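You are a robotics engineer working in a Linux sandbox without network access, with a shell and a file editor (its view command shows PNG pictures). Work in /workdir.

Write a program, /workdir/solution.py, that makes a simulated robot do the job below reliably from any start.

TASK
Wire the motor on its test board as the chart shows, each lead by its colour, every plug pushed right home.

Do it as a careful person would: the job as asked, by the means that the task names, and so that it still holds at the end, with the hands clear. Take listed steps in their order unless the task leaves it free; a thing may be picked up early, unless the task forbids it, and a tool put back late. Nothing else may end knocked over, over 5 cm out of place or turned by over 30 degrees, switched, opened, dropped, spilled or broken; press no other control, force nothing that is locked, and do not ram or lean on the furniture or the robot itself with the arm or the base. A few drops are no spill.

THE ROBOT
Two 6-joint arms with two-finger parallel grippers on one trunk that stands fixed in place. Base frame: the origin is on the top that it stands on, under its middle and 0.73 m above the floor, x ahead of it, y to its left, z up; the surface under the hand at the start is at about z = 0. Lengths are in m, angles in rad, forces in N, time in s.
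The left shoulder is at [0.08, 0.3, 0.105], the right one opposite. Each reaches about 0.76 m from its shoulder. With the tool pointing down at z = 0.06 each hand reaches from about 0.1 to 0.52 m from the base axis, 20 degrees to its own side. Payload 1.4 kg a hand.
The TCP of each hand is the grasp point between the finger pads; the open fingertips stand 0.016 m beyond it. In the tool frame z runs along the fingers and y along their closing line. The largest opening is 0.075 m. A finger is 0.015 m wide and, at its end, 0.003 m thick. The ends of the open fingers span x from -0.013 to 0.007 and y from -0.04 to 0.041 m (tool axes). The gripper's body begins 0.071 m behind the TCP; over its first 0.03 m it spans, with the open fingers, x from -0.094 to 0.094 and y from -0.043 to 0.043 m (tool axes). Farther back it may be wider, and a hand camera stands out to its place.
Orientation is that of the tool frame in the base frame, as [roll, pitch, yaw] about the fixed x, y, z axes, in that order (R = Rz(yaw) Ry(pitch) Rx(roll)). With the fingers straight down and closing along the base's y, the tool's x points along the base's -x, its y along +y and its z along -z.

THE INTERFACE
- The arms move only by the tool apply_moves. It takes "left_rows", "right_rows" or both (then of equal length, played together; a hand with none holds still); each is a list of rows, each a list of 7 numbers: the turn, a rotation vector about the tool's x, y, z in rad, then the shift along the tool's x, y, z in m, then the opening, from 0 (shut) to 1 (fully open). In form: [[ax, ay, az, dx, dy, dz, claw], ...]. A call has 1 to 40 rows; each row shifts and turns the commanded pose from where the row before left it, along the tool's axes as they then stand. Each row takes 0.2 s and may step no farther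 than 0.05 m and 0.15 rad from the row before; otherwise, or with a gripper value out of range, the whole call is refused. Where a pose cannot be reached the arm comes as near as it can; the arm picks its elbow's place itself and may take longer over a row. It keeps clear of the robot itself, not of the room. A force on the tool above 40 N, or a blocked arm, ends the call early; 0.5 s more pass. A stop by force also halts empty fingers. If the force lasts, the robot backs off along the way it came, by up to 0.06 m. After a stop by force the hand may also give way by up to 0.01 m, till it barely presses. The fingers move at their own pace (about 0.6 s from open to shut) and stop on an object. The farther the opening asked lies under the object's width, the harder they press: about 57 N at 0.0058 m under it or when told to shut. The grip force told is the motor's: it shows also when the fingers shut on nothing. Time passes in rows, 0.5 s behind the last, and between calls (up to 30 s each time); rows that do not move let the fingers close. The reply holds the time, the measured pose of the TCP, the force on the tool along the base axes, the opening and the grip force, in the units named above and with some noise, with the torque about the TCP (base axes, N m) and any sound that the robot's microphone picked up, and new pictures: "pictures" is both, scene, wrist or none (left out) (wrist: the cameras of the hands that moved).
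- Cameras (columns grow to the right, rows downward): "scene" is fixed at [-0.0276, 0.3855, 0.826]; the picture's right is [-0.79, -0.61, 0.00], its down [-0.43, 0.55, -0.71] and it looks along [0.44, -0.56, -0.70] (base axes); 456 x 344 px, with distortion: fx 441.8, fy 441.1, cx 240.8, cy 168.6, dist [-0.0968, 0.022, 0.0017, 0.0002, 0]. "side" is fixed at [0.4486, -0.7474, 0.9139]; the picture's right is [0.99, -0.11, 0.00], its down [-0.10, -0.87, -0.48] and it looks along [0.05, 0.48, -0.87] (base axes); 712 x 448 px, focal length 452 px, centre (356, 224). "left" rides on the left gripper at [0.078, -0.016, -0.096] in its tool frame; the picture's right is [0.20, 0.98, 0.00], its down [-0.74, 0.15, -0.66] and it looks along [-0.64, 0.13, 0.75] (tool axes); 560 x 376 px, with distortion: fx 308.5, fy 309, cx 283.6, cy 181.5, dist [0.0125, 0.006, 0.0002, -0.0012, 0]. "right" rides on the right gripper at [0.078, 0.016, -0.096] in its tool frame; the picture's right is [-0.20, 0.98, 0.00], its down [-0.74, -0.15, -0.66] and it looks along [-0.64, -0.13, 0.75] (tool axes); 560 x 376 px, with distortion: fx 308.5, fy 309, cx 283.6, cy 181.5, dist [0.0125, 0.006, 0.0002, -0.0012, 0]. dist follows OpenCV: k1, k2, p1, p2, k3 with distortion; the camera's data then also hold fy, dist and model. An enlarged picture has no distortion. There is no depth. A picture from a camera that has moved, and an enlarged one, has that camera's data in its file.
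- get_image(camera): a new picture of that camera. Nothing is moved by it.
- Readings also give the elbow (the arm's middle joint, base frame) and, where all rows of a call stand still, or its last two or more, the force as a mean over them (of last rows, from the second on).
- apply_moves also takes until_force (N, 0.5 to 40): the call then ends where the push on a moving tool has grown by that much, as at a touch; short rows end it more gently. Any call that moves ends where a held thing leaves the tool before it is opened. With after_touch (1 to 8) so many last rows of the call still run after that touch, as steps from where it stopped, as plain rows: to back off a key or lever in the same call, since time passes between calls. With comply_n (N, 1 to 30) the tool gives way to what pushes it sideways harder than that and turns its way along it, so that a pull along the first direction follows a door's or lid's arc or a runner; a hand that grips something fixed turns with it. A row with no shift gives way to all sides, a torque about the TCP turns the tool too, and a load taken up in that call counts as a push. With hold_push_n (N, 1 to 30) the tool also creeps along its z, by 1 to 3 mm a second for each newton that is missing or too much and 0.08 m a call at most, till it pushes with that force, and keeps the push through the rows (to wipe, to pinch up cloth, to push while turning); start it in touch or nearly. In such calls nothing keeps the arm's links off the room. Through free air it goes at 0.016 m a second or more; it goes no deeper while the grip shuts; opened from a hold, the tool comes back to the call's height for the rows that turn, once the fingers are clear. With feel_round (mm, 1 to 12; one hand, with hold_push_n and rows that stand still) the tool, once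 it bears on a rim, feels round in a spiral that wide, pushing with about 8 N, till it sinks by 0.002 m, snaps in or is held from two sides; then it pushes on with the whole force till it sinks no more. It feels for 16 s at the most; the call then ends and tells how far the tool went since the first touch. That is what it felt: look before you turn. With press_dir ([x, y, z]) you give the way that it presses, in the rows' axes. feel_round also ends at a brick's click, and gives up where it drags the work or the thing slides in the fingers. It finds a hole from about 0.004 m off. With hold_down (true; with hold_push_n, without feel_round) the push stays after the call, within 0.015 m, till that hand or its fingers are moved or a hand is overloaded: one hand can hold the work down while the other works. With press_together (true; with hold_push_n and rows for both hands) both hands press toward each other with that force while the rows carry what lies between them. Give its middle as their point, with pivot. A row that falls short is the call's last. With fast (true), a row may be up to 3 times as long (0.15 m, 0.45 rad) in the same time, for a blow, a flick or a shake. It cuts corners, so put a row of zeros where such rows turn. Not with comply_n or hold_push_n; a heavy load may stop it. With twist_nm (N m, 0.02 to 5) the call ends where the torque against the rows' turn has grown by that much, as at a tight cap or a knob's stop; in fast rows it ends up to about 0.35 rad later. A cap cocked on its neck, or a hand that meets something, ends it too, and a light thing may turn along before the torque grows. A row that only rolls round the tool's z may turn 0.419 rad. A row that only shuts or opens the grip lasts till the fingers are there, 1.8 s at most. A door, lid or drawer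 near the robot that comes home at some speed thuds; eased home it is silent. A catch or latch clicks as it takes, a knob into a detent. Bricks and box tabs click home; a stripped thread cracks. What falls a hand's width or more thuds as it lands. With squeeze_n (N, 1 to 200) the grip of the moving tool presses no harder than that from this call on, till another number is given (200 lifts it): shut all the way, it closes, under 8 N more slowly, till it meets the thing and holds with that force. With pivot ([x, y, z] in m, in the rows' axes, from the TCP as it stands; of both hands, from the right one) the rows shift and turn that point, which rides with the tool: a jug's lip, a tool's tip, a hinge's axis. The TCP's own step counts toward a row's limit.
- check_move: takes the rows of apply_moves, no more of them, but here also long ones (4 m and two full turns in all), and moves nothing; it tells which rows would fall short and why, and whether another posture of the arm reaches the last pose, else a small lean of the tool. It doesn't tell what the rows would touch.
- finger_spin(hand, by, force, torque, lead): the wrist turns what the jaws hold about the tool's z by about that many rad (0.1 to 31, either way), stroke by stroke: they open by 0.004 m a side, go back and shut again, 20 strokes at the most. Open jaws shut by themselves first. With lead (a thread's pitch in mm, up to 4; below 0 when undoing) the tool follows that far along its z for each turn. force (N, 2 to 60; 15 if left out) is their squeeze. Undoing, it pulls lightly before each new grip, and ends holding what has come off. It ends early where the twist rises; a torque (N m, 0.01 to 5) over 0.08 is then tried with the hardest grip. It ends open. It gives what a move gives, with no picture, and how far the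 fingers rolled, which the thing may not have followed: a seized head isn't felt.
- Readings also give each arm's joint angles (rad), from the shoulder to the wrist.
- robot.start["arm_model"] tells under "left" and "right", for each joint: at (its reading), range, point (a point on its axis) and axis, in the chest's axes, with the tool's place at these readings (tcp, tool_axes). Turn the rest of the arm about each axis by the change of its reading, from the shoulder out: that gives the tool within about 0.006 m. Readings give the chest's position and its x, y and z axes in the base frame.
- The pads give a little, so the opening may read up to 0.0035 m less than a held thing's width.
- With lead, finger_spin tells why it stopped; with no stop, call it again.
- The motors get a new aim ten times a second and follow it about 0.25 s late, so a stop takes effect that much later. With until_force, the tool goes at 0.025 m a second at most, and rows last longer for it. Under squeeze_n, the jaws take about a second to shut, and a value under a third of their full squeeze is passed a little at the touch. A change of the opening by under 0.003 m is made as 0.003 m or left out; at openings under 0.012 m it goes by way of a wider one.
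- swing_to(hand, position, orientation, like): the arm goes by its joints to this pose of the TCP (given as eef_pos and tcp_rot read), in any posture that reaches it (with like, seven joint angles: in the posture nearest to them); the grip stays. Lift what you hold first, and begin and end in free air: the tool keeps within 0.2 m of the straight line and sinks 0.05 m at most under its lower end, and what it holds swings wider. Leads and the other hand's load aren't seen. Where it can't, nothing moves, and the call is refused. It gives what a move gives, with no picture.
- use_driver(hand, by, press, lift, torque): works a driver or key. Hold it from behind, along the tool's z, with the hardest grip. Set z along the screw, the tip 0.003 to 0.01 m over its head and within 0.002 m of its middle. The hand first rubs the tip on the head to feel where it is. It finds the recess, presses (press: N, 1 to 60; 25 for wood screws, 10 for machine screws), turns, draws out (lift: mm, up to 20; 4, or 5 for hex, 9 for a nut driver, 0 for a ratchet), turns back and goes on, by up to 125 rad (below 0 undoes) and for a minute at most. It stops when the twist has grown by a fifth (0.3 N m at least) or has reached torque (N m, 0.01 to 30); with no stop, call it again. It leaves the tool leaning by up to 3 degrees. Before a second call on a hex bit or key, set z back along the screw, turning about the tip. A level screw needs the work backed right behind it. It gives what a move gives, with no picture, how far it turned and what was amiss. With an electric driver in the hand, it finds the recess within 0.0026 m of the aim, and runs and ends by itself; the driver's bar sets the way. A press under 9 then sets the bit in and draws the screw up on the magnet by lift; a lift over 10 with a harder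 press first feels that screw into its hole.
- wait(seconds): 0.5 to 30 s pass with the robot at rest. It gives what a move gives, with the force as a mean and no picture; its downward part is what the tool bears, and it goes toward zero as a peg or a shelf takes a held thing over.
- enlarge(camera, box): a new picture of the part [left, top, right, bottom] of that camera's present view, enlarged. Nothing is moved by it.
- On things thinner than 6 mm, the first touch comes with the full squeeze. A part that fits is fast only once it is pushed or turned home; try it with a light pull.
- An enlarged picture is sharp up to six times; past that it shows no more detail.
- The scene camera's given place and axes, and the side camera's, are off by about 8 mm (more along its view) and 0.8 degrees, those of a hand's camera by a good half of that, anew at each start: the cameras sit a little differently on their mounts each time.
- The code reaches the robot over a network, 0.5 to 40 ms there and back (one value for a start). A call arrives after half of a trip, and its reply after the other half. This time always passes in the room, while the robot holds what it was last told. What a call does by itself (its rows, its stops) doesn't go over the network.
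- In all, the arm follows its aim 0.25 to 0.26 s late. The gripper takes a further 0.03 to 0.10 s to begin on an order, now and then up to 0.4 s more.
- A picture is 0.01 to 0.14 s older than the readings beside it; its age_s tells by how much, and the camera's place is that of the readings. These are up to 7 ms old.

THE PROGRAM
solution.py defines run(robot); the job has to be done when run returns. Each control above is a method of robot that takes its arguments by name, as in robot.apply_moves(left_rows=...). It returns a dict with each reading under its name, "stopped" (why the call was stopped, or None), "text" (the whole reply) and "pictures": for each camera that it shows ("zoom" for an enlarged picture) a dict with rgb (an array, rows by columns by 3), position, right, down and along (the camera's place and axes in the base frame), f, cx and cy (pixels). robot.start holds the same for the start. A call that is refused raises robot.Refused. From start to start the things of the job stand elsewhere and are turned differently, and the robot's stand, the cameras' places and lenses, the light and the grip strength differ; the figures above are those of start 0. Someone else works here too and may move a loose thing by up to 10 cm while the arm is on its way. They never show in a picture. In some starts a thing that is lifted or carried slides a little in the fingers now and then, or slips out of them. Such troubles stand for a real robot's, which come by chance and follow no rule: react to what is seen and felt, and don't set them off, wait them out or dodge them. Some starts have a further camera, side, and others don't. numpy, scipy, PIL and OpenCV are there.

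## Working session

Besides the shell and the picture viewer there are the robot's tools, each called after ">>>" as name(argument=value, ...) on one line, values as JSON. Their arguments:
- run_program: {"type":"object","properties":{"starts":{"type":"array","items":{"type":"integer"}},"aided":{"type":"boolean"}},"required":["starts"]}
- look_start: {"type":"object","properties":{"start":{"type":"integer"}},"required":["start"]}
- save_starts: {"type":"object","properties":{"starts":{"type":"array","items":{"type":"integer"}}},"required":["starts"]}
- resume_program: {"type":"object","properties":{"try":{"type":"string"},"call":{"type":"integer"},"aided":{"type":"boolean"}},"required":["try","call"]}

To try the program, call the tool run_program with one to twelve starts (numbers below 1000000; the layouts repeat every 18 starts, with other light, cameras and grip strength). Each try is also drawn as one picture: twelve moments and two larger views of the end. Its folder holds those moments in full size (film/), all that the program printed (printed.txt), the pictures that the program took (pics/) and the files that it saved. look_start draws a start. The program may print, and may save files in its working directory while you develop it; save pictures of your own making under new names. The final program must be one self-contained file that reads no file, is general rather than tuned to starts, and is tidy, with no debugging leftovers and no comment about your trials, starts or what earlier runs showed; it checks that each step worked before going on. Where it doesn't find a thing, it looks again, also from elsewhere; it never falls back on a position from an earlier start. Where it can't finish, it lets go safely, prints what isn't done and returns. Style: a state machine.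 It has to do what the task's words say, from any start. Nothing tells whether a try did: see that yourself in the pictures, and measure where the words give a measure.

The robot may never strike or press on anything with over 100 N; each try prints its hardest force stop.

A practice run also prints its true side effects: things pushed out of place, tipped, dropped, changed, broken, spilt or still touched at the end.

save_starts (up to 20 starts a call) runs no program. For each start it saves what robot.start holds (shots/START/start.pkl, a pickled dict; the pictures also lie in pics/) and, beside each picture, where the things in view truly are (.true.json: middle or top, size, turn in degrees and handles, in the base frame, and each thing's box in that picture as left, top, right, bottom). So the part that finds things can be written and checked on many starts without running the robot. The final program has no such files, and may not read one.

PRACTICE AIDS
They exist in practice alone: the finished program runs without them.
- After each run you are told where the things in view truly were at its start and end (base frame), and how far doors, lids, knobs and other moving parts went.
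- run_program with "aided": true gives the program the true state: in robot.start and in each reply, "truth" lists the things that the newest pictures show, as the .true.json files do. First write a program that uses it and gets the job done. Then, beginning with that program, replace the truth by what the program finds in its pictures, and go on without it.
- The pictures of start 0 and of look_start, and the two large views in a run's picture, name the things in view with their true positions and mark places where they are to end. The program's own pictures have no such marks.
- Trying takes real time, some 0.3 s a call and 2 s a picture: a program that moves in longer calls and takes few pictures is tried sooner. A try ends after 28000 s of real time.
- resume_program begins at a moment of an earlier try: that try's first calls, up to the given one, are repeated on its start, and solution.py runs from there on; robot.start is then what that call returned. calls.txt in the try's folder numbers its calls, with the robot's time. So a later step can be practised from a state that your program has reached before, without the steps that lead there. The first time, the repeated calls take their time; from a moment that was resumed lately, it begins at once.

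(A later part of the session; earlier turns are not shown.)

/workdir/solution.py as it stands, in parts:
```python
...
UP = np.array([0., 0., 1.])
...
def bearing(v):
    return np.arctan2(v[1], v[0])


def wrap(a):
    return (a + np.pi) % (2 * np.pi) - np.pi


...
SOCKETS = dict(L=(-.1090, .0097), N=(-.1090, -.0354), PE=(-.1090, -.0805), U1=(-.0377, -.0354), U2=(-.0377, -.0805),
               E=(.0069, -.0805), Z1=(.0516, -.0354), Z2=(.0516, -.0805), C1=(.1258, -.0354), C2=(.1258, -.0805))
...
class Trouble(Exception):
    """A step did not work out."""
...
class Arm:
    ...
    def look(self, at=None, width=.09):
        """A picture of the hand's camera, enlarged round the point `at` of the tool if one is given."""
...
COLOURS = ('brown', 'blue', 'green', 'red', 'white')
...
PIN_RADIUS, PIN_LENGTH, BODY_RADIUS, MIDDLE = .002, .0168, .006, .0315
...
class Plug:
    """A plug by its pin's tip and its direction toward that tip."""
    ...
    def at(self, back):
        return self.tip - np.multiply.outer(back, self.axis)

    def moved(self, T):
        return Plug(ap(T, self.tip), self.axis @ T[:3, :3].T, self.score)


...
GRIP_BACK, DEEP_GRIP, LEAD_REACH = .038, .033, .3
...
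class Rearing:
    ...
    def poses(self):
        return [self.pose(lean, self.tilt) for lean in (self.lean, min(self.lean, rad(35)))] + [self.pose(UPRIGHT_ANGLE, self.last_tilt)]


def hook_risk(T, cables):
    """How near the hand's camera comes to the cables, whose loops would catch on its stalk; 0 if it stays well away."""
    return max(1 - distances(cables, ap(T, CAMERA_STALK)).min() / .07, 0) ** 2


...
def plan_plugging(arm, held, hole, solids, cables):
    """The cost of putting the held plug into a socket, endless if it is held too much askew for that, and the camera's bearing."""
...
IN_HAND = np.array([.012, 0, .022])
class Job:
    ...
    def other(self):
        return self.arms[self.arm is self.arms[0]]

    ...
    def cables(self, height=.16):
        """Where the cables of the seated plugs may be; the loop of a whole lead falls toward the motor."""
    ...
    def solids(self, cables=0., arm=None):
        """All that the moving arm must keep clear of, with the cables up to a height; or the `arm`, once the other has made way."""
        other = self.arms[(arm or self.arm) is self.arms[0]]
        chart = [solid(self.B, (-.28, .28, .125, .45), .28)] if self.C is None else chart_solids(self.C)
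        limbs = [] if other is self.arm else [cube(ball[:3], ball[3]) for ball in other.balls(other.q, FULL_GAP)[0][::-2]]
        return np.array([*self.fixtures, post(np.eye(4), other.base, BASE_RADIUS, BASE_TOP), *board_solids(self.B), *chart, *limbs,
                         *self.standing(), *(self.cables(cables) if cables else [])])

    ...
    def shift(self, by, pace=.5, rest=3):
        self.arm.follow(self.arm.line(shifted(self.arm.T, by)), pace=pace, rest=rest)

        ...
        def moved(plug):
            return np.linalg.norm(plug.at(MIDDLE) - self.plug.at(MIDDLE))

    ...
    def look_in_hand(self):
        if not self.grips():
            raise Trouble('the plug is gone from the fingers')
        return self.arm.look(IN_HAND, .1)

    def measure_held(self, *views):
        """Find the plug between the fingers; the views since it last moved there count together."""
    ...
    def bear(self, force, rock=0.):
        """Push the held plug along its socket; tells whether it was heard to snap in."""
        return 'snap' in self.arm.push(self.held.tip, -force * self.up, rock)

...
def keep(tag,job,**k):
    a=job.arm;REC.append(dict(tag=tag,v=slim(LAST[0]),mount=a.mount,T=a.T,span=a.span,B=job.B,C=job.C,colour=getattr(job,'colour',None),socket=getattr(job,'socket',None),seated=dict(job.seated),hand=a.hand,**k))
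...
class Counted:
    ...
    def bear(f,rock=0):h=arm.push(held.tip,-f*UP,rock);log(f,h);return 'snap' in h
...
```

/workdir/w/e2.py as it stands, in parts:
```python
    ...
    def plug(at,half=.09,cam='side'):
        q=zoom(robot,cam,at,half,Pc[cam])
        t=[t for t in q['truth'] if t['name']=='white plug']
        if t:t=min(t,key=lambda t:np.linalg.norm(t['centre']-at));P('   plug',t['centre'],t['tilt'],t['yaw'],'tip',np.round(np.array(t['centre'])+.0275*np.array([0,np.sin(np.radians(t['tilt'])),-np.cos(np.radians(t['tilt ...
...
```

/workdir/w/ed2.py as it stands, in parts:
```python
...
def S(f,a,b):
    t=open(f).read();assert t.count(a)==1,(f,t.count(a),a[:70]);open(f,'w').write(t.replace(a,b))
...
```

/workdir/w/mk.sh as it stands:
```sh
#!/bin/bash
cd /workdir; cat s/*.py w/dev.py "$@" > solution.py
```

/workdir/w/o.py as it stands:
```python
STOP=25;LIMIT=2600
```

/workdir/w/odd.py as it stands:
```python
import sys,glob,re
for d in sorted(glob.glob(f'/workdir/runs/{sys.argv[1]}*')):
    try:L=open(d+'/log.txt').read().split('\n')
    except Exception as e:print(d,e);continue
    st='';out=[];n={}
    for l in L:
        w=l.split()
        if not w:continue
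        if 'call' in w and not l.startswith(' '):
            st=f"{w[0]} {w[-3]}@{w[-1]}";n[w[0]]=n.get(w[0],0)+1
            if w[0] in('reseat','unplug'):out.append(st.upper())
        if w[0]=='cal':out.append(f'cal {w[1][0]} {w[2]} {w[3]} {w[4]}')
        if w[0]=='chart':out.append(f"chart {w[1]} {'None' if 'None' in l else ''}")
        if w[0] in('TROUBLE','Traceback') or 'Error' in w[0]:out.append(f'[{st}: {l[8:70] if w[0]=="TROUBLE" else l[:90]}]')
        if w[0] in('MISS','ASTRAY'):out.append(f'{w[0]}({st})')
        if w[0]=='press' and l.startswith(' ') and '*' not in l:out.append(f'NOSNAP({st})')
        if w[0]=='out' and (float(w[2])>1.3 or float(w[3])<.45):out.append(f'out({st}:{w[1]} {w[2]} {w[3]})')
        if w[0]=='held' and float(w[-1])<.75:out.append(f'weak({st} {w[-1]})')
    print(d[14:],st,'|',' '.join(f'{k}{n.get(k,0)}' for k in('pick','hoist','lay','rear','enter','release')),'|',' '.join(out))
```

View /workdir/w/a.png

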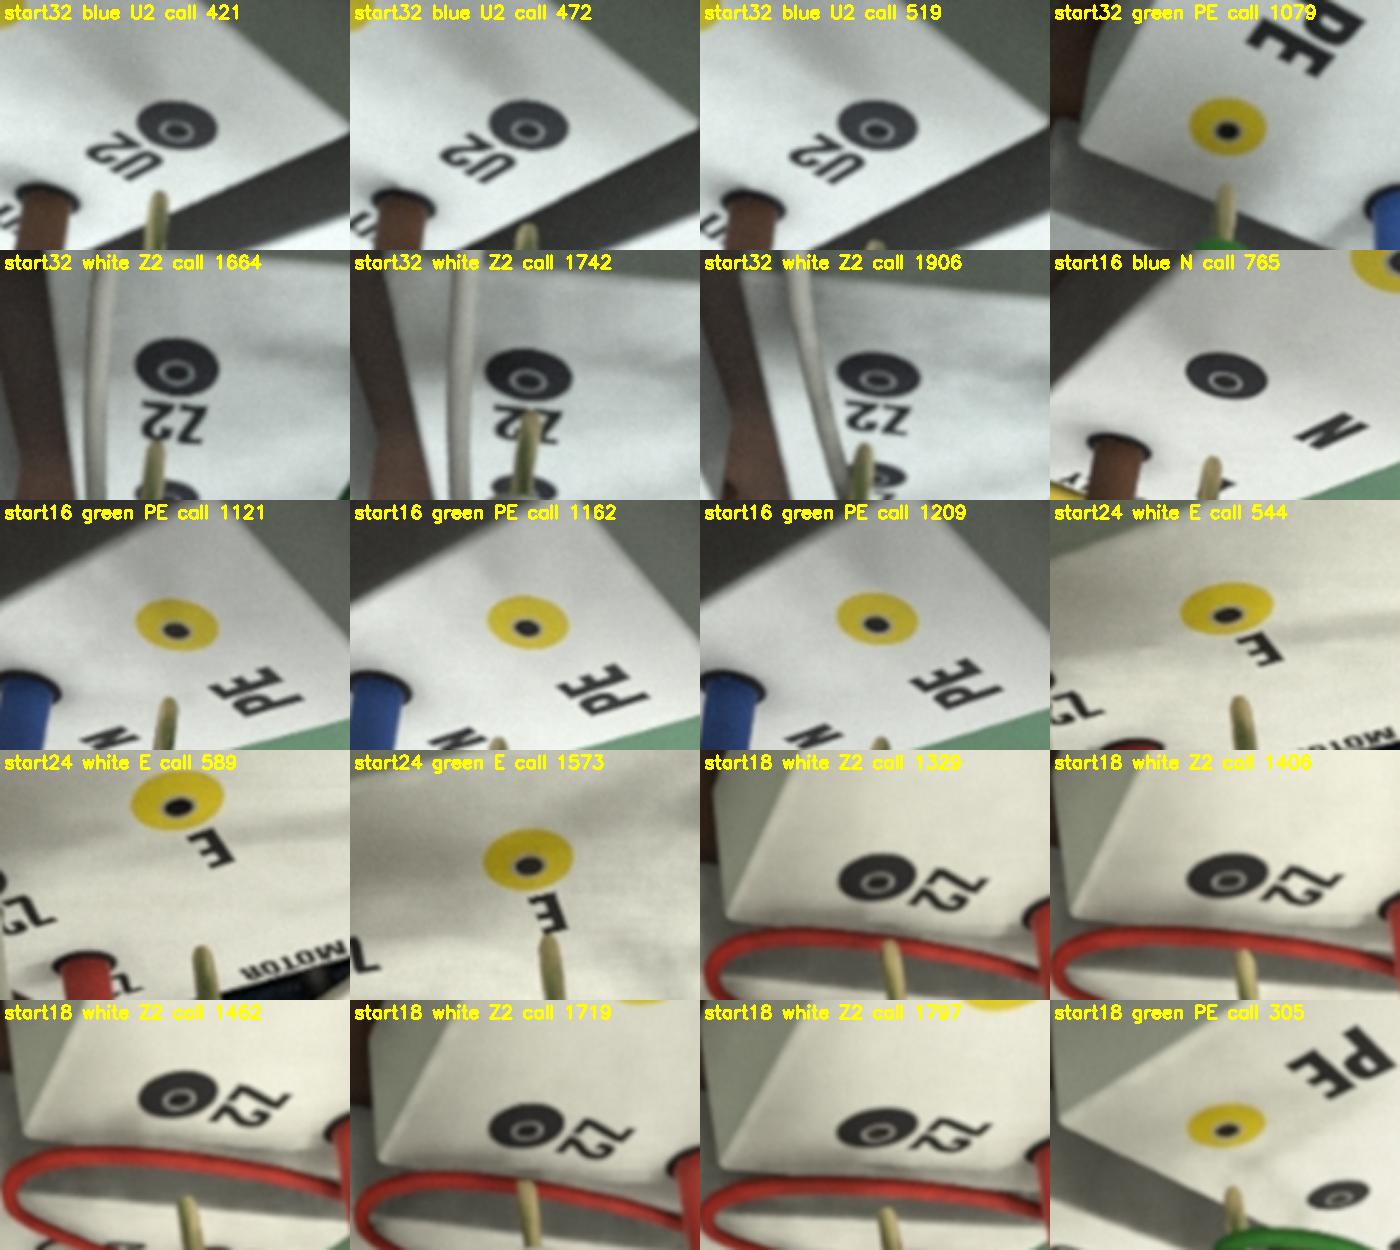

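```bash
cd /workdir/w; cat ed2.py; cat > e.py <<'E'
from ed2 import *
S(J,'''        others = [other.at(np.linspace(0, .055, 23)) for plugs in self.loose.values() for other in plugs
                  if np.linalg.norm(other.at(MIDDLE) - plug.at(MIDDLE)) > .008]
        step = min((np.reshape(others, (-1, 3)) - plug.at(GRIP_BACK)) * [1, 1, 0], key=np.linalg.norm, default=np.ones(3))
''','''        def moved(other):
            return np.linalg.norm((other.at(MIDDLE) - plug.at(MIDDLE))[:2])

        own = min((other for other in self.loose[self.colour] if moved(other) < .025), key=moved, default=plug)
        others = [other.at(np.linspace(0, .055, 23)) for plugs in self.loose.values() for other in plugs if other is not own]
        step = min((np.reshape(others, (-1, 3)) - own.at(GRIP_BACK)) * [1, 1, 0], key=np.linalg.norm, default=np.ones(3))
''')
S(H,'''    least, enough = (-.003, 0)''','''    plug = Plug(plug.tip + max(BODY_RADIUS - plug.at(GRIP_BACK)[2], 0) * UP, plug.axis)
    least, enough = (-.003, 0)''')
S(H,'''def plan_plugging(arm, held, hole, solids, cables):
    """The cost of putting the held plug into a socket, endless if it is held too much askew for that, and the camera's bearing."""
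''','''def plan_plugging(arm, held, hole, solids, cables, jammed):
    """The cost of putting the held plug into a socket, endless if it is held too much askew for that, and the camera's bearing.

    Bearings like those at which the plug has `jammed` cost more."""
''')
S(H,'''4 * hook_risk(poses[1], cables)
''','''4 * hook_risk(poses[1], cables)
            cost += sum(.5 * np.exp(-(wrap(side - old) / .3) ** 2) for old in jammed)
''')
S(J,'''self.solids(arm=arm), self.cables())

    def best_hold''','''self.solids(arm=arm), self.cables(), self.jammed[name])

    def best_hold''')
S(J,'''        self.paid_out = {colour: [] for colour in COLOURS}
''','''        self.paid_out, self.jammed = {colour: [] for colour in COLOURS}, {name: [] for name in SOCKETS}
''')
S(J,'''        self.misses += 1
        if self.misses > 5:
            raise Trouble('the plug does not snap in')
        self.held_views, first = [], self.look_in_hand()
        self.shift(.01 * self.up, .3)
        self.measure_held(first, self.look_in_hand())
        return self.aim
''','''        self.jammed[self.socket].append(self.bearing)
        if len(self.jammed[self.socket]) % 4 == 0:
            raise Trouble('the plug does not snap in')
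        self.held_views = []
        return self.hover
''')
S(J,'''        self.socket = name
        self.shift(.06 * UP, rest=0)
''','''        self.socket = name
''')
S(J,'''        self.shift(.06 * UP, rest=0)
        self.plug = self.held.moved''','''        self.plug = self.held.moved''')
S(J,'''self.held.tip), pace=.4)

    def unplug''','''self.held.tip), pace=.4, rest=0)
        self.shift(.06 * UP, rest=0)

    def unplug''')
S(J,'''        self.bear(2)
''','''        self.bear(2)
        if not snapped: self.arm.look(IN_HAND, .1); keep('wall', self)  #D
''')
E
python3 e.py; cd ..; bash w/mk.sh w/o.py; python3 -c "import ast;ast.parse(open('solution.py').read())"; cp -r s w/s_049
```

```text
A='../s/e_arm.py';H='../s/h_plans.py';J='../s/i_job.py';G='../s/g_plugs.py'
def S(f,a,b):
    t=open(f).read();assert t.count(a)==1,(f,t.count(a),a[:70]);open(f,'w').write(t.replace(a,b))
def Bt(f,a,b,new):
    t=open(f).read();assert t.count(a)==1,(f,t.count(a),a[:70]);i=t.index(a);k=t.index(b,i+1);open(f,'w').write(t[:i]+new+t[k:])
```

>>> run_program(starts=[36,53,46,29,21,23,25,22,26,27,31,34])

```text
start 36: the simulator could not run this start; take another

start 53: the program ran to its end; ended at 3495 s after 2608 calls; force stops 0; side effects: none; picture: runs/049_start53/film.png
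truly, at the start (base frame, m): brown lead middle [0.392, -0.247, 0.004]; brown plug middle [0.398, -0.132, 0.006], turned -9.0 degrees; brown plug middle [0.433, -0.141, 0.006], turned -11.0 degrees; blue lead middle [0.135, -0.175, 0.002]; blue plug middle [0.126, -0.061, 0.006], turned -2.0 degrees; blue plug middle [0.162, -0.064, 0.006], turned -2.0 degrees; green lead middle [0.46, -0.228, 0.002]; green plug middle [0.472, -0.113, 0.006], turned 160.0 degrees; green plug middle [0.506, -0.124, 0.006], turned -9.0 degrees; red lead middle [0.388, -0.175, 0.002]; red plug middle [0.374, -0.067, 0.006], turned 171.0 degrees; red plug middle [0.409, -0.058, 0.006], turned 17.0 degrees; white lead middle [0.221, -0.197, 0.002]; white plug middle [0.22, -0.082, 0.006], turned -3.0 degrees; white plug middle [0.256, -0.088, 0.006], turned -7.0 degrees; wiring chart middle [0.549, 0.158, 0.133], turned -85.0 degrees
truly, at the end (base frame, m): brown lead middle [0.272, 0.242, 0.078]; brown plug middle [0.215, 0.201, 0.061], turned 102.0 degrees; brown plug middle [0.252, 0.277, 0.061], turned -72.0 degrees; blue lead middle [0.152, 0.263, 0.073]; blue plug middle [0.207, 0.272, 0.061], turned -89.0 degrees; blue plug middle [0.17, 0.197, 0.061], turned -177.0 degrees; green lead middle [0.184, 0.082, 0.065]; green plug middle [0.175, 0.152, 0.061], turned 167.0 degrees; green plug middle [0.136, 0.104, 0.016], turned -169.0 degrees; red lead middle [0.273, 0.087, 0.072]; red plug middle [0.233, 0.04, 0.061], turned 142.0 degrees; red plug middle [0.225, 0.113, 0.061], turned 56.0 degrees; white lead middle [0.175, 0.07, 0.071]; white plug middle [0.188, 0.035, 0.061], turned 152.0 degrees; white plug middle [0.18, 0.108, 0.061], turned 78.0 degrees; motor test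 board middle [0.254, 0.168, 0.048], turned -84.0 degrees

start 46: the program ran to its end; ended at 3215 s after 2603 calls; force stops 2, the hardest at 44 N; side effects: none; picture: runs/049_start46/film.png
truly, at the start (base frame, m): brown lead middle [0.428, -0.277, 0.002]; brown plug middle [0.394, -0.168, 0.006], turned 14.0 degrees; brown plug middle [0.43, -0.163, 0.006], turned 10.0 degrees; blue lead middle [0.139, -0.177, 0.002]; blue plug middle [0.124, -0.063, 0.006], turned 1.0 degrees; blue plug middle [0.16, -0.064, 0.006], turned 1.0 degrees; green lead middle [0.502, -0.275, 0.002]; green plug middle [0.495, -0.16, 0.006], turned 0.0 degrees; green plug middle [0.531, -0.164, 0.006], turned -4.0 degrees; red lead middle [0.33, -0.227, 0.002]; red plug middle [0.314, -0.114, 0.006], turned 71.0 degrees; red plug middle [0.35, -0.114, 0.006], turned 174.0 degrees; white lead middle [0.226, -0.206, 0.002]; white plug middle [0.224, -0.091, 0.006], turned -2.0 degrees; white plug middle [0.26, -0.096, 0.006], turned -6.0 degrees; motor test board middle [0.273, 0.171, 0.048], turned -83.0 degrees
truly, at the end (base frame, m): brown lead middle [0.315, 0.212, 0.097]; brown plug middle [0.235, 0.206, 0.061], turned -153.0 degrees; brown plug middle [0.271, 0.282, 0.061], turned -157.0 degrees; blue lead middle [0.258, 0.271, 0.086]; blue plug middle [0.226, 0.276, 0.061], turned 115.0 degrees; blue plug middle [0.19, 0.2, 0.061], turned -139.0 degrees; green lead middle [0.163, 0.076, 0.075]; green plug middle [0.196, 0.156, 0.061], turned 168.0 degrees; green plug middle [0.168, -0.003, 0.008], turned 52.0 degrees; red lead middle [0.302, 0.096, 0.08]; red plug middle [0.255, 0.044, 0.062], turned -177.0 degrees; red plug middle [0.246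, 0.117, 0.061], turned 92.0 degrees; white lead middle [0.266, 0.073, 0.079]; white plug middle [0.21, 0.038, 0.063], turned 139.0 degrees; white plug middle [0.201, 0.112, 0.061], turned 50.0 degrees; motor test board middle [0.274, 0.173, 0.048], turned -83.0 degrees

start 29: the program ran to its end; ended at 1593 s after 1345 calls; force stops 0; side effects: none; picture: runs/049_start29/film.png
truly, at the start (base frame, m): brown lead middle [0.416, -0.27, 0.002]; brown plug middle [0.389, -0.158, 0.006], turned 10.0 degrees; brown plug middle [0.425, -0.156, 0.006], turned 6.0 degrees; blue lead middle [0.233, -0.16, 0.002]; blue plug middle [0.213, -0.048, 0.006], turned 5.0 degrees; blue plug middle [0.248, -0.045, 0.006], turned 5.0 degrees; green lead middle [0.564, -0.196, 0.002]; green plug middle [0.507, -0.096, 0.006], turned 26.0 degrees; green plug middle [0.541, -0.084, 0.006], turned 22.0 degrees; red lead middle [0.344, -0.164, 0.004]; red plug middle [0.375, -0.052, 0.006], turned -29.0 degrees; red plug middle [0.407, -0.07, 0.006], turned -30.0 degrees; white lead middle [0.32, -0.272, 0.002]; white plug middle [0.261, -0.174, 0.006], turned 26.0 degrees; white plug middle [0.294, -0.16, 0.006], turned 23.0 degrees; wiring chart middle [0.526, 0.219, 0.133], turned -93.0 degrees
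truly, at the end (base frame, m): brown lead middle [0.292, 0.192, 0.098]; brown plug middle [0.227, 0.21, 0.061], turned 178.0 degrees; brown plug middle [0.264, 0.285, 0.061], turned 88.0 degrees; blue lead middle [0.252, 0.2, 0.113]; blue plug middle [0.182, 0.205, 0.061], turned -142.0 degrees; blue plug middle [0.22, 0.281, 0.061], turned 144.0 degrees; green lead middle [0.165, 0.252, 0.084]; green plug middle [0.187, 0.161, 0.061], turned 172.0 degrees; green plug middle [0.175, 0.276, 0.061], turned -47.0 degrees; red lead middle [0.295, 0.094, 0.075]; red plug middle [0.244, 0.048, 0.061], turned 135.0 degrees; red plug middle [0.236, 0.122, 0.061], turned 119.0 degrees; white lead middle [0.259, 0.085, 0.077]; white plug middle [0.191, 0.117, 0.061], turned -160.0 degrees; white plug middle [0.199, 0.043, 0.061], turned 115.0 degrees; motor test board middle [0.265, 0.177, 0.048], turned -84.0 degrees

start 21: the program ran to its end; ended at 1650 s after 1419 calls; force stops 0; side effects: none; picture: runs/049_start21/film.png
truly, at the start (base frame, m): brown lead middle [0.682, -0.305, 0.002]; brown plug middle [0.583, -0.247, 0.006], turned 57.0 degrees; brown plug middle [0.605, -0.219, 0.006], turned 53.0 degrees; blue lead middle [0.467, -0.528, 0.002]; blue plug middle [0.389, -0.444, 0.006], turned 36.0 degrees; blue plug middle [0.419, -0.424, 0.006], turned 36.0 degrees; green lead middle [0.712, -0.261, 0.002]; green plug middle [0.622, -0.189, 0.006], turned 48.0 degrees; green plug middle [0.649, -0.165, 0.006], turned 44.0 degrees; red lead middle [0.619, -0.363, 0.002]; red plug middle [0.528, -0.294, 0.006], turned 115.0 degrees; red plug middle [0.554, -0.269, 0.006], turned -142.0 degrees; white lead middle [0.585, -0.438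, 0.002]; white plug middle [0.499, -0.362, 0.006], turned 45.0 degrees; white plug middle [0.527, -0.339, 0.006], turned 41.0 degrees; motor test board middle [0.353, -0.158, 0.048], turned -48.0 degrees
truly, at the end (base frame, m): brown lead middle [0.366, -0.124, 0.102]; brown plug middle [0.302, -0.154, 0.061], turned 173.0 degrees; brown plug middle [0.288, -0.071, 0.061], turned 152.0 degrees; blue lead middle [0.312, -0.113, 0.101]; blue plug middle [0.268, -0.184, 0.061], turned 176.0 degrees; blue plug middle [0.254, -0.101, 0.061], turned 155.0 degrees; green lead middle [0.228, -0.161, 0.084]; green plug middle [0.298, -0.217, 0.061], turned -140.0 degrees; green plug middle [0.221, -0.131, 0.061], turned 24.0 degrees; red lead middle [0.425, -0.213, 0.072]; red plug middle [0.411, -0.275, 0.061], turned 172.0 degrees; red plug middle [0.361, -0.22, 0.061], turned 128.0 degrees; white lead middle [0.396, -0.247, 0.082]; white plug middle [0.377, -0.305, 0.061], turned 164.0 degrees; white plug middle [0.328, -0.25, 0.061], turned 83.0 degrees; motor test board middle [0.353, -0.158, 0.048], turned -48.0 degrees

start 23: the simulator could not run this start; take another

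start 25: the program ran to its end; ended at 1554 s after 1341 calls; force stops 0; side effects: none; picture: runs/049_start25/film.png
truly, at the start (base frame, m): brown lead middle [0.664, -0.321, 0.002]; brown plug middle [0.579, -0.244, 0.006], turned 45.0 degrees; brown plug middle [0.607, -0.221, 0.006], turned 41.0 degrees; blue lead middle [0.433, -0.546, 0.002]; blue plug middle [0.366, -0.452, 0.006], turned 29.0 degrees; blue plug middle [0.399, -0.436, 0.006], turned 29.0 degrees; green lead middle [0.767, -0.276, 0.002]; green plug middle [0.672, -0.211, 0.006], turned 53.0 degrees; green plug middle [0.696, -0.185, 0.006], turned 49.0 degrees; red lead middle [0.638, -0.369, 0.002]; red plug middle [0.543, -0.304, 0.006], turned 110.0 degrees; red plug middle [0.568, -0.278, 0.006], turned -139.0 degrees; white lead middle [0.541, -0.443, 0.002]; white plug middle [0.447, -0.377, 0.006], turned 52.0 degrees; white plug middle [0.472, -0.351, 0.006], turned 48.0 degrees; wiring chart middle [0.501, 0.07, 0.133], turned -49.0 degrees
truly, at the end (base frame, m): brown lead middle [0.321, -0.074, 0.074]; brown plug middle [0.287, -0.143, 0.061], turned -155.0 degrees; brown plug middle [0.274, -0.06, 0.061], turned 29.0 degrees; blue lead middle [0.317, -0.139, 0.109]; blue plug middle [0.24, -0.09, 0.061], turned 11.0 degrees; blue plug middle [0.252, -0.173, 0.061], turned -158.0 degrees; green lead middle [0.209, -0.153, 0.082]; green plug middle [0.281, -0.207, 0.061], turned -131.0 degrees; green plug middle [0.206, -0.119, 0.061], turned 51.0 degrees; red lead middle [0.367, -0.261, 0.075]; red plug middle [0.393, -0.267, 0.061], turned -74.0 degrees; red plug middle [0.345, -0.211, 0.061], turned 91.0 degrees; white lead middle [0.331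, -0.298, 0.058]; white plug middle [0.311, -0.24, 0.061], turned 5.0 degrees; white plug middle [0.359, -0.296, 0.061], turned 166.0 degrees; motor test board middle [0.337, -0.149, 0.048], turned -49.0 degrees

start 22: the simulator could not run this start; take another

start 26: the program ran to its end; ended at 2066 s after 1737 calls; force stops 1, the hardest at 40 N; side effects: none; picture: runs/049_start26/film.png
truly, at the start (base frame, m): brown lead middle [0.452, -0.305, 0.003]; brown plug middle [0.439, -0.189, 0.006], turned 178.0 degrees; brown plug middle [0.473, -0.193, 0.006], turned 177.0 degrees; blue lead middle [0.253, -0.224, 0.002]; blue plug middle [0.209, -0.118, 0.006], turned 16.0 degrees; blue plug middle [0.244, -0.11, 0.006], turned 16.0 degrees; green lead middle [0.498, -0.299, 0.003]; green plug middle [0.546, -0.195, 0.006], turned 149.0 degrees; green plug middle [0.569, -0.21, 0.006], turned 148.0 degrees; red lead middle [0.396, -0.266, 0.002]; red plug middle [0.371, -0.154, 0.006], turned 24.0 degrees; red plug middle [0.407, -0.152, 0.006], turned 179.0 degrees; white lead middle [0.317, -0.288, 0.002]; white plug middle [0.301, -0.174, 0.006], turned 5.0 degrees; white plug middle [0.337, -0.175, 0.006], turned 1.0 degrees; motor test board middle [0.302, 0.118, 0.048], turned -81.0 degrees
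truly, at the end (base frame, m): brown lead middle [0.337, 0.146, 0.1]; brown plug middle [0.262, 0.149, 0.061], turned 148.0 degrees; brown plug middle [0.295, 0.226, 0.061], turned -176.0 degrees; blue lead middle [0.285, 0.138, 0.1]; blue plug middle [0.217, 0.141, 0.061], turned 167.0 degrees; blue plug middle [0.25, 0.219, 0.061], turned -141.0 degrees; green lead middle [0.254, 0.188, 0.089]; green plug middle [0.206, 0.211, 0.061], turned 162.0 degrees; green plug middle [0.225, 0.098, 0.061], turned -98.0 degrees; red lead middle [0.34, 0.048, 0.105]; red plug middle [0.276, 0.061, 0.061], turned -161.0 degrees; red plug middle [0.289, -0.012, 0.061], turned 151.0 degrees; white lead middle [0.229, 0.0, 0.062]; white plug middle [0.244, -0.019, 0.061], turned 123.0 degrees; white plug middle [0.232, 0.054, 0.061], turned 27.0 degrees; motor test board middle [0.302, 0.118, 0.048], turned -81.0 degrees

start 27: the program ran to its end; ended at 2211 s after 1619 calls; force stops 0; side effects: none; picture: runs/049_start27/film.png
truly, at the start (base frame, m): brown lead middle [0.389, -0.2, 0.004]; brown plug middle [0.412, -0.09, 0.006], turned 160.0 degrees; brown plug middle [0.446, -0.102, 0.006], turned -19.0 degrees; blue lead middle [0.171, -0.211, 0.002]; blue plug middle [0.219, -0.107, 0.006], turned -32.0 degrees; blue plug middle [0.249, -0.128, 0.006], turned -32.0 degrees; green lead middle [0.486, -0.265, 0.002]; green plug middle [0.523, -0.156, 0.006], turned -22.0 degrees; green plug middle [0.555, -0.173, 0.006], turned -26.0 degrees; red lead middle [0.37, -0.299, 0.004]; red plug middle [0.379, -0.186, 0.006], turned -10.0 degrees; red plug middle [0.408, -0.191, 0.006], turned -13.0 degrees; white lead middle [0.331, -0.273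, 0.002]; white plug middle [0.296, -0.163, 0.006], turned 12.0 degrees; white plug middle [0.32, -0.161, 0.006], turned -170.0 degrees; motor test board middle [0.326, 0.131, 0.048], turned -85.0 degrees
truly, at the end (base frame, m): brown lead middle [0.362, 0.16, 0.097]; brown plug middle [0.288, 0.165, 0.061], turned 157.0 degrees; brown plug middle [0.327, 0.24, 0.061], turned -113.0 degrees; blue lead middle [0.323, 0.165, 0.097]; blue plug middle [0.244, 0.161, 0.061], turned 162.0 degrees; blue plug middle [0.282, 0.236, 0.061], turned -149.0 degrees; green lead middle [0.309, 0.176, 0.104]; green plug middle [0.237, 0.232, 0.061], turned -180.0 degrees; green plug middle [0.247, 0.117, 0.061], turned -156.0 degrees; red lead middle [0.357, 0.036, 0.117]; red plug middle [0.303, 0.003, 0.061], turned 136.0 degrees; red plug middle [0.296, 0.076, 0.061], turned 1.0 degrees; white lead middle [0.31, 0.02, 0.102]; white plug middle [0.258, -0.001, 0.061], turned 118.0 degrees; white plug middle [0.251, 0.072, 0.061], turned -75.0 degrees; motor test board middle [0.326, 0.131, 0.048], turned -85.0 degrees

start 31: the program ran to its end; ended at 2130 s after 1808 calls; force stops 1, the hardest at 40 N; side effects: none; picture: runs/049_start31/film.png
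truly, at the start (base frame, m): brown lead middle [0.406, -0.268, 0.002]; brown plug middle [0.396, -0.154, 0.006], turned 2.0 degrees; brown plug middle [0.432, -0.157, 0.006], turned -2.0 degrees; blue lead middle [0.194, -0.201, 0.003]; blue plug middle [0.134, -0.103, 0.006], turned 23.0 degrees; blue plug middle [0.167, -0.09, 0.006], turned 21.0 degrees; green lead middle [0.532, -0.261, 0.002]; green plug middle [0.486, -0.156, 0.006], turned 21.0 degrees; green plug middle [0.52, -0.147, 0.006], turned 17.0 degrees; red lead middle [0.359, -0.196, 0.002]; red plug middle [0.343, -0.082, 0.006], turned 62.0 degrees; red plug middle [0.379, -0.083, 0.006], turned 173.0 degrees; white lead middle [0.239, -0.214, 0.003]; white plug middle [0.227, -0.1, 0.006], turned 1.0 degrees; white plug middle [0.262, -0.102, 0.006], turned -3.0 degrees; motor test board middle [0.292, 0.136, 0.048], turned -90.0 degrees
truly, at the end (base frame, m): brown lead middle [0.278, 0.239, 0.084]; brown plug middle [0.303, 0.244, 0.062], turned 133.0 degrees; brown plug middle [0.257, 0.173, 0.061], turned -142.0 degrees; blue lead middle [0.289, 0.212, 0.069]; blue plug middle [0.212, 0.174, 0.061], turned 161.0 degrees; blue plug middle [0.258, 0.244, 0.061], turned -133.0 degrees; green lead middle [0.195, 0.199, 0.073]; green plug middle [0.212, 0.129, 0.061], turned 155.0 degrees; green plug middle [0.213, 0.245, 0.061], turned 43.0 degrees; red lead middle [0.301, 0.058, 0.083]; red plug middle [0.256, 0.01, 0.061], turned 130.0 degrees; red plug middle [0.257, 0.084, 0.061], turned 95.0 degrees; white lead middle [0.271, 0.038, 0.081]; white plug middle [0.211, 0.011, 0.061], turned 113.0 degrees; white plug middle [0.212, 0.085, 0.061], turned -111.0 degrees; motor test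 board middle [0.292, 0.136, 0.048], turned -90.0 degrees

start 34: the program ran to its end; ended at 1734 s after 1469 calls; force stops 0; side effects: none; picture: runs/049_start34/film.png
truly, at the start (base frame, m): brown lead middle [0.44, -0.284, 0.002]; brown plug middle [0.468, -0.174, 0.006], turned -17.0 degrees; brown plug middle [0.48, -0.178, 0.006], turned 128.0 degrees; blue lead middle [0.162, -0.228, 0.002]; blue plug middle [0.169, -0.113, 0.006], turned -10.0 degrees; blue plug middle [0.204, -0.121, 0.006], turned -10.0 degrees; green lead middle [0.55, -0.308, 0.002]; green plug middle [0.556, -0.193, 0.006], turned -6.0 degrees; green plug middle [0.591, -0.201, 0.006], turned -10.0 degrees; red lead middle [0.425, -0.328, 0.006]; red plug middle [0.398, -0.215, 0.006], turned -156.0 degrees; red plug middle [0.423, -0.222, 0.008], turned 127.0 degrees; white lead middle [0.33, -0.236, 0.002]; white plug middle [0.26, -0.148, 0.006], turned 89.0 degrees; white plug middle [0.289, -0.126, 0.006], turned 32.0 degrees; motor test board middle [0.299, 0.119, 0.048], turned -92.0 degrees
truly, at the end (base frame, m): brown lead middle [0.317, 0.131, 0.102]; brown plug middle [0.313, 0.226, 0.061], turned -30.0 degrees; brown plug middle [0.265, 0.157, 0.061], turned -171.0 degrees; blue lead middle [0.285, 0.145, 0.091]; blue plug middle [0.268, 0.228, 0.061], turned 39.0 degrees; blue plug middle [0.22, 0.159, 0.061], turned 176.0 degrees; green lead middle [0.233, 0.206, 0.09]; green plug middle [0.218, 0.114, 0.061], turned 164.0 degrees; green plug middle [0.223, 0.23, 0.061], turned 20.0 degrees; red lead middle [0.246, 0.032, 0.078]; red plug middle [0.262, 0.068, 0.061], turned -90.0 degrees; red plug middle [0.259, -0.006,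 0.061], turned 125.0 degrees; white lead middle [0.272, 0.024, 0.109]; white plug middle [0.217, 0.07, 0.061], turned -115.0 degrees; white plug middle [0.214, -0.004, 0.061], turned 112.0 degrees; motor test board middle [0.299, 0.119, 0.048], turned -92.0 degrees
```

```bash
cd /workdir; python3 w/odd.py 049 | sed 's/a move was stopped: stopped in row/STOP/g' | cut -c1-2600
```

```text
049_start21 finish None@1414 | pick10 hoist6 lay0 rear10 enter14 release11 | cal r 9 0.52 True chart 0.84  [approach L@151: the plug is not where it was] [approach L@168: the plug is not where it was] [approach L@188: the plug is not where it was] UNPLUG L@193 MISS(enter U1@260) [approach L@317: the plug is not where it was] [approach L@333: the plug is not where it was] MISS(enter C2@1222) MISS(enter Z2@1339) out(inspect Z2@1390:L 0.3 0.36) out(inspect Z2@1390:N 0.6 0.13)
049_start22 hover Z1@939 | pick9 hoist4 lay1 rear9 enter8 release7 | cal l 9 0.89 True chart 0.86  MISS(enter N@489)
049_start23 release Z1@968 | pick8 hoist4 lay0 rear8 enter9 release8 | cal r 9 0.88 True chart 0.84 None chart 0.84  NOSNAP(press U1@152)
049_start25 finish None@1336 | pick15 hoist6 lay3 rear14 enter10 release10 | cal r 8 0.98 True chart 0.82  [rear L@176: STOP 6 (right hand): the held th] [approach E@606: the plug is not where it was] [hoist C1@878: STOP 9 (right hand): the arm was] [pick C1@908: the grip missed the plug]
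049_start26 finish None@1731 | pick18 hoist6 lay5 rear15 enter13 release10 | cal l 8 0.85 True chart 0.85  [pick U2@319: STOP 6 (left hand): the force on] cal r 9 0.85 True NOSNAP(press C1@967) weak(hover C1@1000 0.62) weak(hover C1@1006 0.72) weak(hover C1@1012 0.64) NOSNAP(press C1@1041) weak(hover C1@1071 0.61) weak(hover C1@1077 0.62) NOSNAP(press C1@1094) weak(hover C1@1123 0.47) [hover C1@1123: the plug in the hand is not seen] ASTRAY(pick Z2@1539) ASTRAY(pick Z2@1539) [pick Z2@1539: the fingers do not get down to the plug] ASTRAY(pick Z2@1568) ASTRAY(pick Z2@1568) ASTRAY(pick Z2@1568) [pick Z2@1568: the fingers do not get down to the plug]
049_start27 finish None@1613 | pick17 hoist5 lay5 rear17 enter12 release10 | cal l 8 0.88 True chart 0.85  MISS(enter L@217) MISS(enter L@246) cal r 8 0.81 True [rear PE@736: STOP 4 (left hand): the held thi] [rear PE@788: STOP 5 (left hand): the held thi] [approach C2@1240: the plug is not where it was] [seek C2@1250: no loose white plug is seen] [seek C2@1295: no loose white plug is seen] out(release Z2@1578:Z2 0.4 0.41) out(inspect None@1599:Z1 0.5 0.0) out(inspect None@1605:Z1 -0.4 0.36)
049_start29 finish None@1339 | pick13 hoist5 lay3 rear13 enter11 release11 | cal l 8 0.76 True chart 0.83  weak(hover PE@836 0.71) out(inspect None@1328:C1 -1.3 0.3) out(inspect None@1328:C2 -1.7 0.39)
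049_start31 finish None@1802 | pick23 hoist7 lay11 rear23 enter13 release10 | cal l 8 0.82 True chart 0.85  [hover U1@110: the plug is gone from the fingers] MISS(enter U1@239) [pick E@698: STOP 1 (left hand): the force on] cal r 9 0.92 True NOSNAP(press Z1@1276) MISS(enter C2@1440)
049_start34 finish None@1464 | pick17 hoist5 lay5 rear17 enter10 release10 | cal l 9 0.65 True chart 0.85  [rear L@218: STOP 2 (left hand): the held thi] [rear L@278: STOP 3 (left hand): the held thi] cal r 11 0.79 True ASTRAY(pick Z2@1328) ASTRAY(pick Z2@1328)
049_start36 rear E@942 | pick12 hoist3 lay2 rear7 enter5 release5 | cal r 9 1.18 True chart 0.82  [pick U1@94: the grip missed the plug] [pick U1@137: the grip missed the plug] [pick L@308: the grip missed the plug] [pick L@332: the grip missed the plug] [approach L@355: the plug is not where it was] UNPLUG L@368 [pick E@843: the grip missed the plug] [approach E@869: the plug is not where it was] [approach E@917: the plug is not where it was]
049_start46 inspect None@2597 | pick29 hoist9 lay11 rear21 enter15 release13 | cal l 8 0.76 True chart 0.87  [pick N@489: the fingers do not get down to the plug] [rear N@568: STOP 4 (left hand): the held thi] ASTRAY(pick PE@884) ASTRAY(pick PE@884) ASTRAY(pick PE@884) ASTRAY(pick PE@884) ASTRAY(pick PE@884) ASTRAY(pick PE@884) ASTRAY(pick PE@884) ASTRAY(pick PE@884) ASTRAY(pick PE@884) ASTRAY(pick PE@884) [pick PE@884: the fingers do not get down to the plug] ASTRAY(pick PE@938) ASTRAY(pick PE@938) ASTRAY(pick PE@938) ASTRAY(pick PE@938) ASTRAY(pick PE@938) ASTRAY(pick PE@938) [pick PE@938: the grip missed the plug] ASTRAY(pick PE@997) ASTRAY(pick PE@997) ASTRAY(pick PE@997) ASTRAY(pick PE@997) ASTRAY(pick PE@997) ASTRAY(pick PE@997) ASTRAY(pick PE@997) ASTRAY(pick PE@997) ASTRAY(pick PE@997) ASTRAY(pick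 PE@997) [pick PE@997: the fingers do not get down to the plug] UNPLUG PE@1042 ASTRAY(unplug PE@1042) ASTRAY(unplug PE@1042) ASTRAY(unplug PE@1042) ASTRAY(unplug PE@1042) ASTRAY(unplug PE@1042) ASTRAY(unplug PE@1042) ASTRAY(unplug PE@1042) [unplug PE@1042: the grip missed the plug] ASTRAY(drop E@1076) ASTRAY(pick PE@1102) ASTRAY(pick PE@1102) ASTRAY(pick PE@1102) ASTRAY(pick PE@1102) ASTRAY(pick PE@1102) ASTRAY(pick PE@1102) [pick PE@1102: the grip missed the plug] ASTRAY(seek PE@1146) ASTRAY(approach PE@1150) NOSNAP(press Z2@1632) MISS(enter Z2@1678) [relay PE@1791: the plug is held askew] [pick PE@1810: STOP 3 (left hand): the force on] ASTRAY(locate PE@1820) ASTRAY(locate PE@1820) ASTRAY(locate PE@1820) ASTRAY(seek PE@1835) ASTRAY(seek PE@1835) ASTRAY(seek PE@1835) ASTRAY(seek PE@1835) ASTRAY(seek PE@1835) ASTRAY(seek PE@1835) ASTRAY(seek PE@1835) ASTRAY(seek PE@1835) ASTRAY(seek PE@1835) [seek PE@1835: STOP 4 (left hand): the held thi] UNPLUG PE@1890 [relay PE@2045: the plug is held askew] [pick PE@2074: the grip missed the plug] [rear PE@2111: the plug lies across the fingers] [plan PE@2159: the green plug is out of reach] [plan PE@2166: the green plug is out of reach] [plan PE@2173: the green plug is out of reach] UNPLUG PE@2174 [approach PE@2270: the plug is not where it was] [pick PE@2285: STOP 1 (left hand): the force on] [approach PE@2369: the plug is not where it was] UNPLUG PE@2382 [plan PE@2488: the green plug is out of reach] [plan PE@2492: the green plug is out of reach] [plan PE@2496: the green plug is out of reach] UNPLUG PE@2497
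049_start53 approach PE@2595 | pick24 hoist7 lay9 rear21 enter20 release12 | cal l 9 0.85 True chart 0.82  NOSNAP(press U1@147) [rear N@478: STOP 7 (left hand): the held thi] [approach PE@790: the plug is not where it was] [approach PE@806: the plug is not where it was] cal r 9 0.94 True out(move_over Z2@956:Z2 2.3 0.04) [move_over Z2@956: STOP 11 (right hand): the arm wa] out(move_over Z2@1028:Z2 3.4 0.09) ASTRAY(enter PE@1090) ASTRAY(enter PE@1090) ASTRAY(enter PE@1090) [enter PE@1090: the sockets are not seen] [lay PE@1112: STOP 16 (right hand): the arm wa] MISS(enter Z2@1602) MISS(enter Z2@1623) weak(enter Z2@1647 0.74) MISS(enter Z2@1647) weak(enter Z2@1674 0.73) MISS(enter Z2@1674) weak(enter Z2@1703 0.7) MISS(enter Z2@1703) MISS(enter Z2@1725) [enter Z2@1725: the pin does not find the socket] [plan Z2@1795: the white plug is out of reach] [pick Z2@1810: the grip missed the plug] [approach Z2@1861: the plug is not where it was] [approach Z2@1869: the plug is not where it was] [plan Z2@1887: the white plug is out of reach] UNPLUG Z2@1888 ASTRAY(pick PE@1984) ASTRAY(pick PE@1984) ASTRAY(pick PE@1984) ASTRAY(pick PE@1984) ASTRAY(pick PE@1984) ASTRAY(pick PE@1984) ASTRAY(pick PE@1984) ASTRAY(pick PE@1984) ASTRAY(pick PE@1984) ASTRAY(pick PE@1984) [pick PE@1984: the fingers do not get down to the plug] [pick PE@2037: the grip missed the plug] [approach PE@2065: STOP 11 (left hand): the arm was] UNPLUG PE@2069 [rear PE@2195: the plug is gone from the fingers] [seek PE@2227: no loose green plug is seen] [rear PE@2305: STOP 5 (left hand): the held thi] weak(rear PE@2395 0.61) weak(hover Z2@2425 0.44) [hover Z2@2425: the plug in the hand is not seen] [approach PE@2578: the plug is not where it was] [approach PE@2595: the plug is not where it was]
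```

```bash
cd /workdir; free -m; cat w/g.py; python3 w/g.py 049_start53 690 1180 | cut -c1-200
```

```text
               total        used        free      shared  buff/cache   available
Mem:            3984         407        2978          13         859        3577
Swap:              0           0           0
import sys,glob,re
d=sorted(glob.glob(f'/workdir/runs/{sys.argv[1]}*'))[0];rg=list(zip(*[iter(map(int,sys.argv[2:]))]*2));c=0
for l in open(d+'/log.txt'):
    m=re.search(r' call (\d+)$',l)
    if m:c=int(m.group(1))
    if any(a<=c<=b for a,b in rg) and not re.match(r'  (lying|gap|pull)|choose|approach|pick|aim |plan |enter|press ',l):print(l.rstrip()[:190])
hover green E call 708
  plugging left 1.13 50
  held [13.549  0.417 46.57 ] [33.564 -0.184] 0.95
  joint [13.631  0.402 46.171] [32.936 -0.051] 0.99
  board [ 1.016 -1.023  0.782] [-0.446  0.231  0.167] 8 8 6 7 8 10 10 10 10 10
  aimed 0.6 [ 0.2  0.5 -3.1 -0.3 -0.2 -0.1]
  entry [-1.3 -0.   3.5] [-0.5 -2.   6.2] N [ 0.1 -3.  10.7 -1.6 -0.3 -0.1]
  press 9:10.7/9.5 11.5:12.6/14.3 14:13.4/15.2 16.5:14.4/19.9 18:15.5/21.6 20:19.4/20.1* 23:20.8/26.6* [ 0.5 -8.6 20.8 -3.7 -0.5 -1. ]
release green E call 743
  board [-0.083 -2.032  1.007] [-0.547  0.37  -0.211] 8 8 6 8 8 8 10 10 10 6
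  out E -0.5 0.64
seek green PE call 751
  plan left [ 0.242 -0.096  0.006] -13 1.9 -1 [ 0.  0. -5.] 35
  grip 0.0104 [-2.316  0.733  5.485] -80
rear green PE call 775
lay green PE call 775
  laid [ 0.12  -0.15   0.006] 10
seek green PE call 784
  plan left [ 0.111 -0.169  0.006] -89 1.93 -1 [12.  0. 15.] 63
TROUBLE the plug is not where it was
seek green PE call 803
  plan left [ 0.117 -0.165  0.006] -97 1.89 1 [-12.  15.  15.] 51
TROUBLE the plug is not where it was
seek green PE call 819
  plan left [ 0.109 -0.17   0.006] -81 1.73 -1 [ 0.  0. 15.] 51
  grip 0.0104 [-5.046  2.669  3.558] -58
rear green PE call 850
lay green PE call 850
  laid [ 0.09  -0.18   0.006] 25
seek green PE call 858
  plan left [ 0.092 -0.18   0.006] -105 1.85 1 [0. 5. 0.] 11
  grip 0.0104 [-2.383 -1.078  5.221] 84
rear green PE call 880
  hold ('PE',) left 4 3.36
  site [ 0.126 -0.107  0.028] 90 [66.    17.803]
  wall [-0.9 -1.2]
  arc 3.3:54+18/28 2.6:40+18/29 1.6:40+13/34 2.3:40+6/34 3.0:41+-1/35 3.7:39+-7/34 3.9:35+-7/34 3.6:14+-9/33
  held [ 0.842 -0.086 44.062] [15.6    0.103] 0.91
hover green PE call 917
  plugging left inf None
relay green PE call 917
  hold ('PE',) left 4 3.36
hover green Z2 call 917
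  plugging left 1.29 10
  held [ 0.624  0.14  44.697] [16.101  0.209] 0.85
  joint [ 0.53   0.126 44.813] [16.086  0.167] 0.87
  board [ 1.17  -0.019  0.534] [-0.04   0.201  0.149] 0 0 0 4 1 8 10 10 0 10
  aimed 0.8 [-0.3 -0.6 -3.6  0.1 -0.3 -0. ]
  entry [1.  0.4 3.3] [ 0.5 -0.7  5.2] N [ 0.2 -1.1 10.3 -0.6 -0.6 -0.3]
  press 9:11.6/12.3 11.5:12.4/13.3 14:16.7/14.2* 16.5:18.5/20.9* [ 0.2 -2.2 18.5 -2.  -1.3 -0.4]
release green Z2 call 948
  board [ 0.138 -0.214  0.807] [-0.155  0.283 -0.155] 0 0 0 4 0 8 10 8 0 10
  out Z2 0.6 0.58
move_over green Z2 call 956
  hold ('Z2', 'PE') right 39 4.43
cal right 9 0.94 True [-3.073  0.718 -0.108  4.794  0.217  0.422] [0.259 0.163] -85.85755170016768
  board [-5.081 -5.349  3.353] [-0.689  0.57   0.499] 1 5 8 1 0 0 1 1 0 0
  out Z2 2.3 0.04
  regripped 0.0107 [ 7.4 -3.2  1.5 -0.5 -0.7 -0.8]
TROUBLE a move was stopped: stopped in row 11 (right hand): the arm was blocked; the commanded pose is now the measured one
drop green Z2 call 1015
  board [-12.648  -1.084   1.877] [ 0.021 -0.03  -2.408] 0 0 10 6 6 8 10 6 5 0
  out Z2 0.5 0.78
locate green Z2 call 1021
  located [ 0.995 -1.07   0.1  ] -0.0 4 0 0 8 8 8 8 8 8 10
move_over green Z2 call 1028
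  hold ('Z2', 'PE') right 39 4.43
  board [-1.293 -7.866  4.719] [-0.965  0.759  1.875] 2 2 8 0 0 0 2 2 0 0
  out Z2 3.4 0.09
  regripped 0.0107 [10.9 -2.7  0.7 -0.5 -2.2 -1.9]
hover green PE call 1071
  plugging right 1.45 -20
  held [17.851 -0.561 39.78 ] [39.053  0.281] 0.78
  board [-6.611 -1.177  1.043] [-0.102  0.233 -2.26 ] 8 6 8 4 0 0 0 0 0 0
  aimed 0.7 [-0.5 -0.4 -1.6  0.5  0.   0.2]
  why right hand would fall short: row 1, 2, 3 (row 1: the arm would meet the other arm; short by 0.015 m and 0.052 rad; no clear posture reaches the last pose from here; it does with the to
  ASTRAY 1101
  why right hand would fall short: row 2, 3, 4, 5, 6, 7 (row 2: the arm would meet the other arm; short by 0.017 m and 0.052 rad; no clear posture reaches the last pose from here; it does wi
  ASTRAY 1105
  entry [ 0.5 -0.7  2. ] [ 0.2 -0.5  2.2] [ 0.8 -0.7  2.2] [ 1.2 -0.5  3.2] [ 1.2 -0.6  3.3] N [ 1.2 -0.4  3.5 -0.1 -0.  -0.6]
  why right hand would fall short: row 2 (row 2: the arm would meet the other arm; short by 0.014 m and 0.035 rad; no clear posture reaches the last pose from here; it does with the tool tur
  ASTRAY 1109
TROUBLE the sockets are not seen
lay green PE call 1112
TROUBLE a move was stopped: stopped in row 16 (right hand): the arm was blocked; the commanded pose is now the measured one
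drop green PE call 1116
locate green PE call 1120
  located [ 0.919  0.299 -0.6  ] -0.0 6 8 9 6 8 8 0 8 10 10
seek red C1 call 1127
  plan left [0.227 0.099 0.006] 139 1.79 1 [ 0. -5. -5.] 8
  grip 0.0107 [-2.694  4.648 10.559] 85
rear red C1 call 1152
  hold ('C1',) left 29 0.92
  site [ 0.156 -0.012  0.028] 180 [66.    18.963]
  wall [-1.2  0.6]
  arc 3.3:57+19/27 2.9:50+19/28 2.9:41+19/28 2.5:27+17/31 1.5:17+17/32 1.5:12+17/33
  held [14.926  0.105 44.821] [33.08   0.044] 1.01
```

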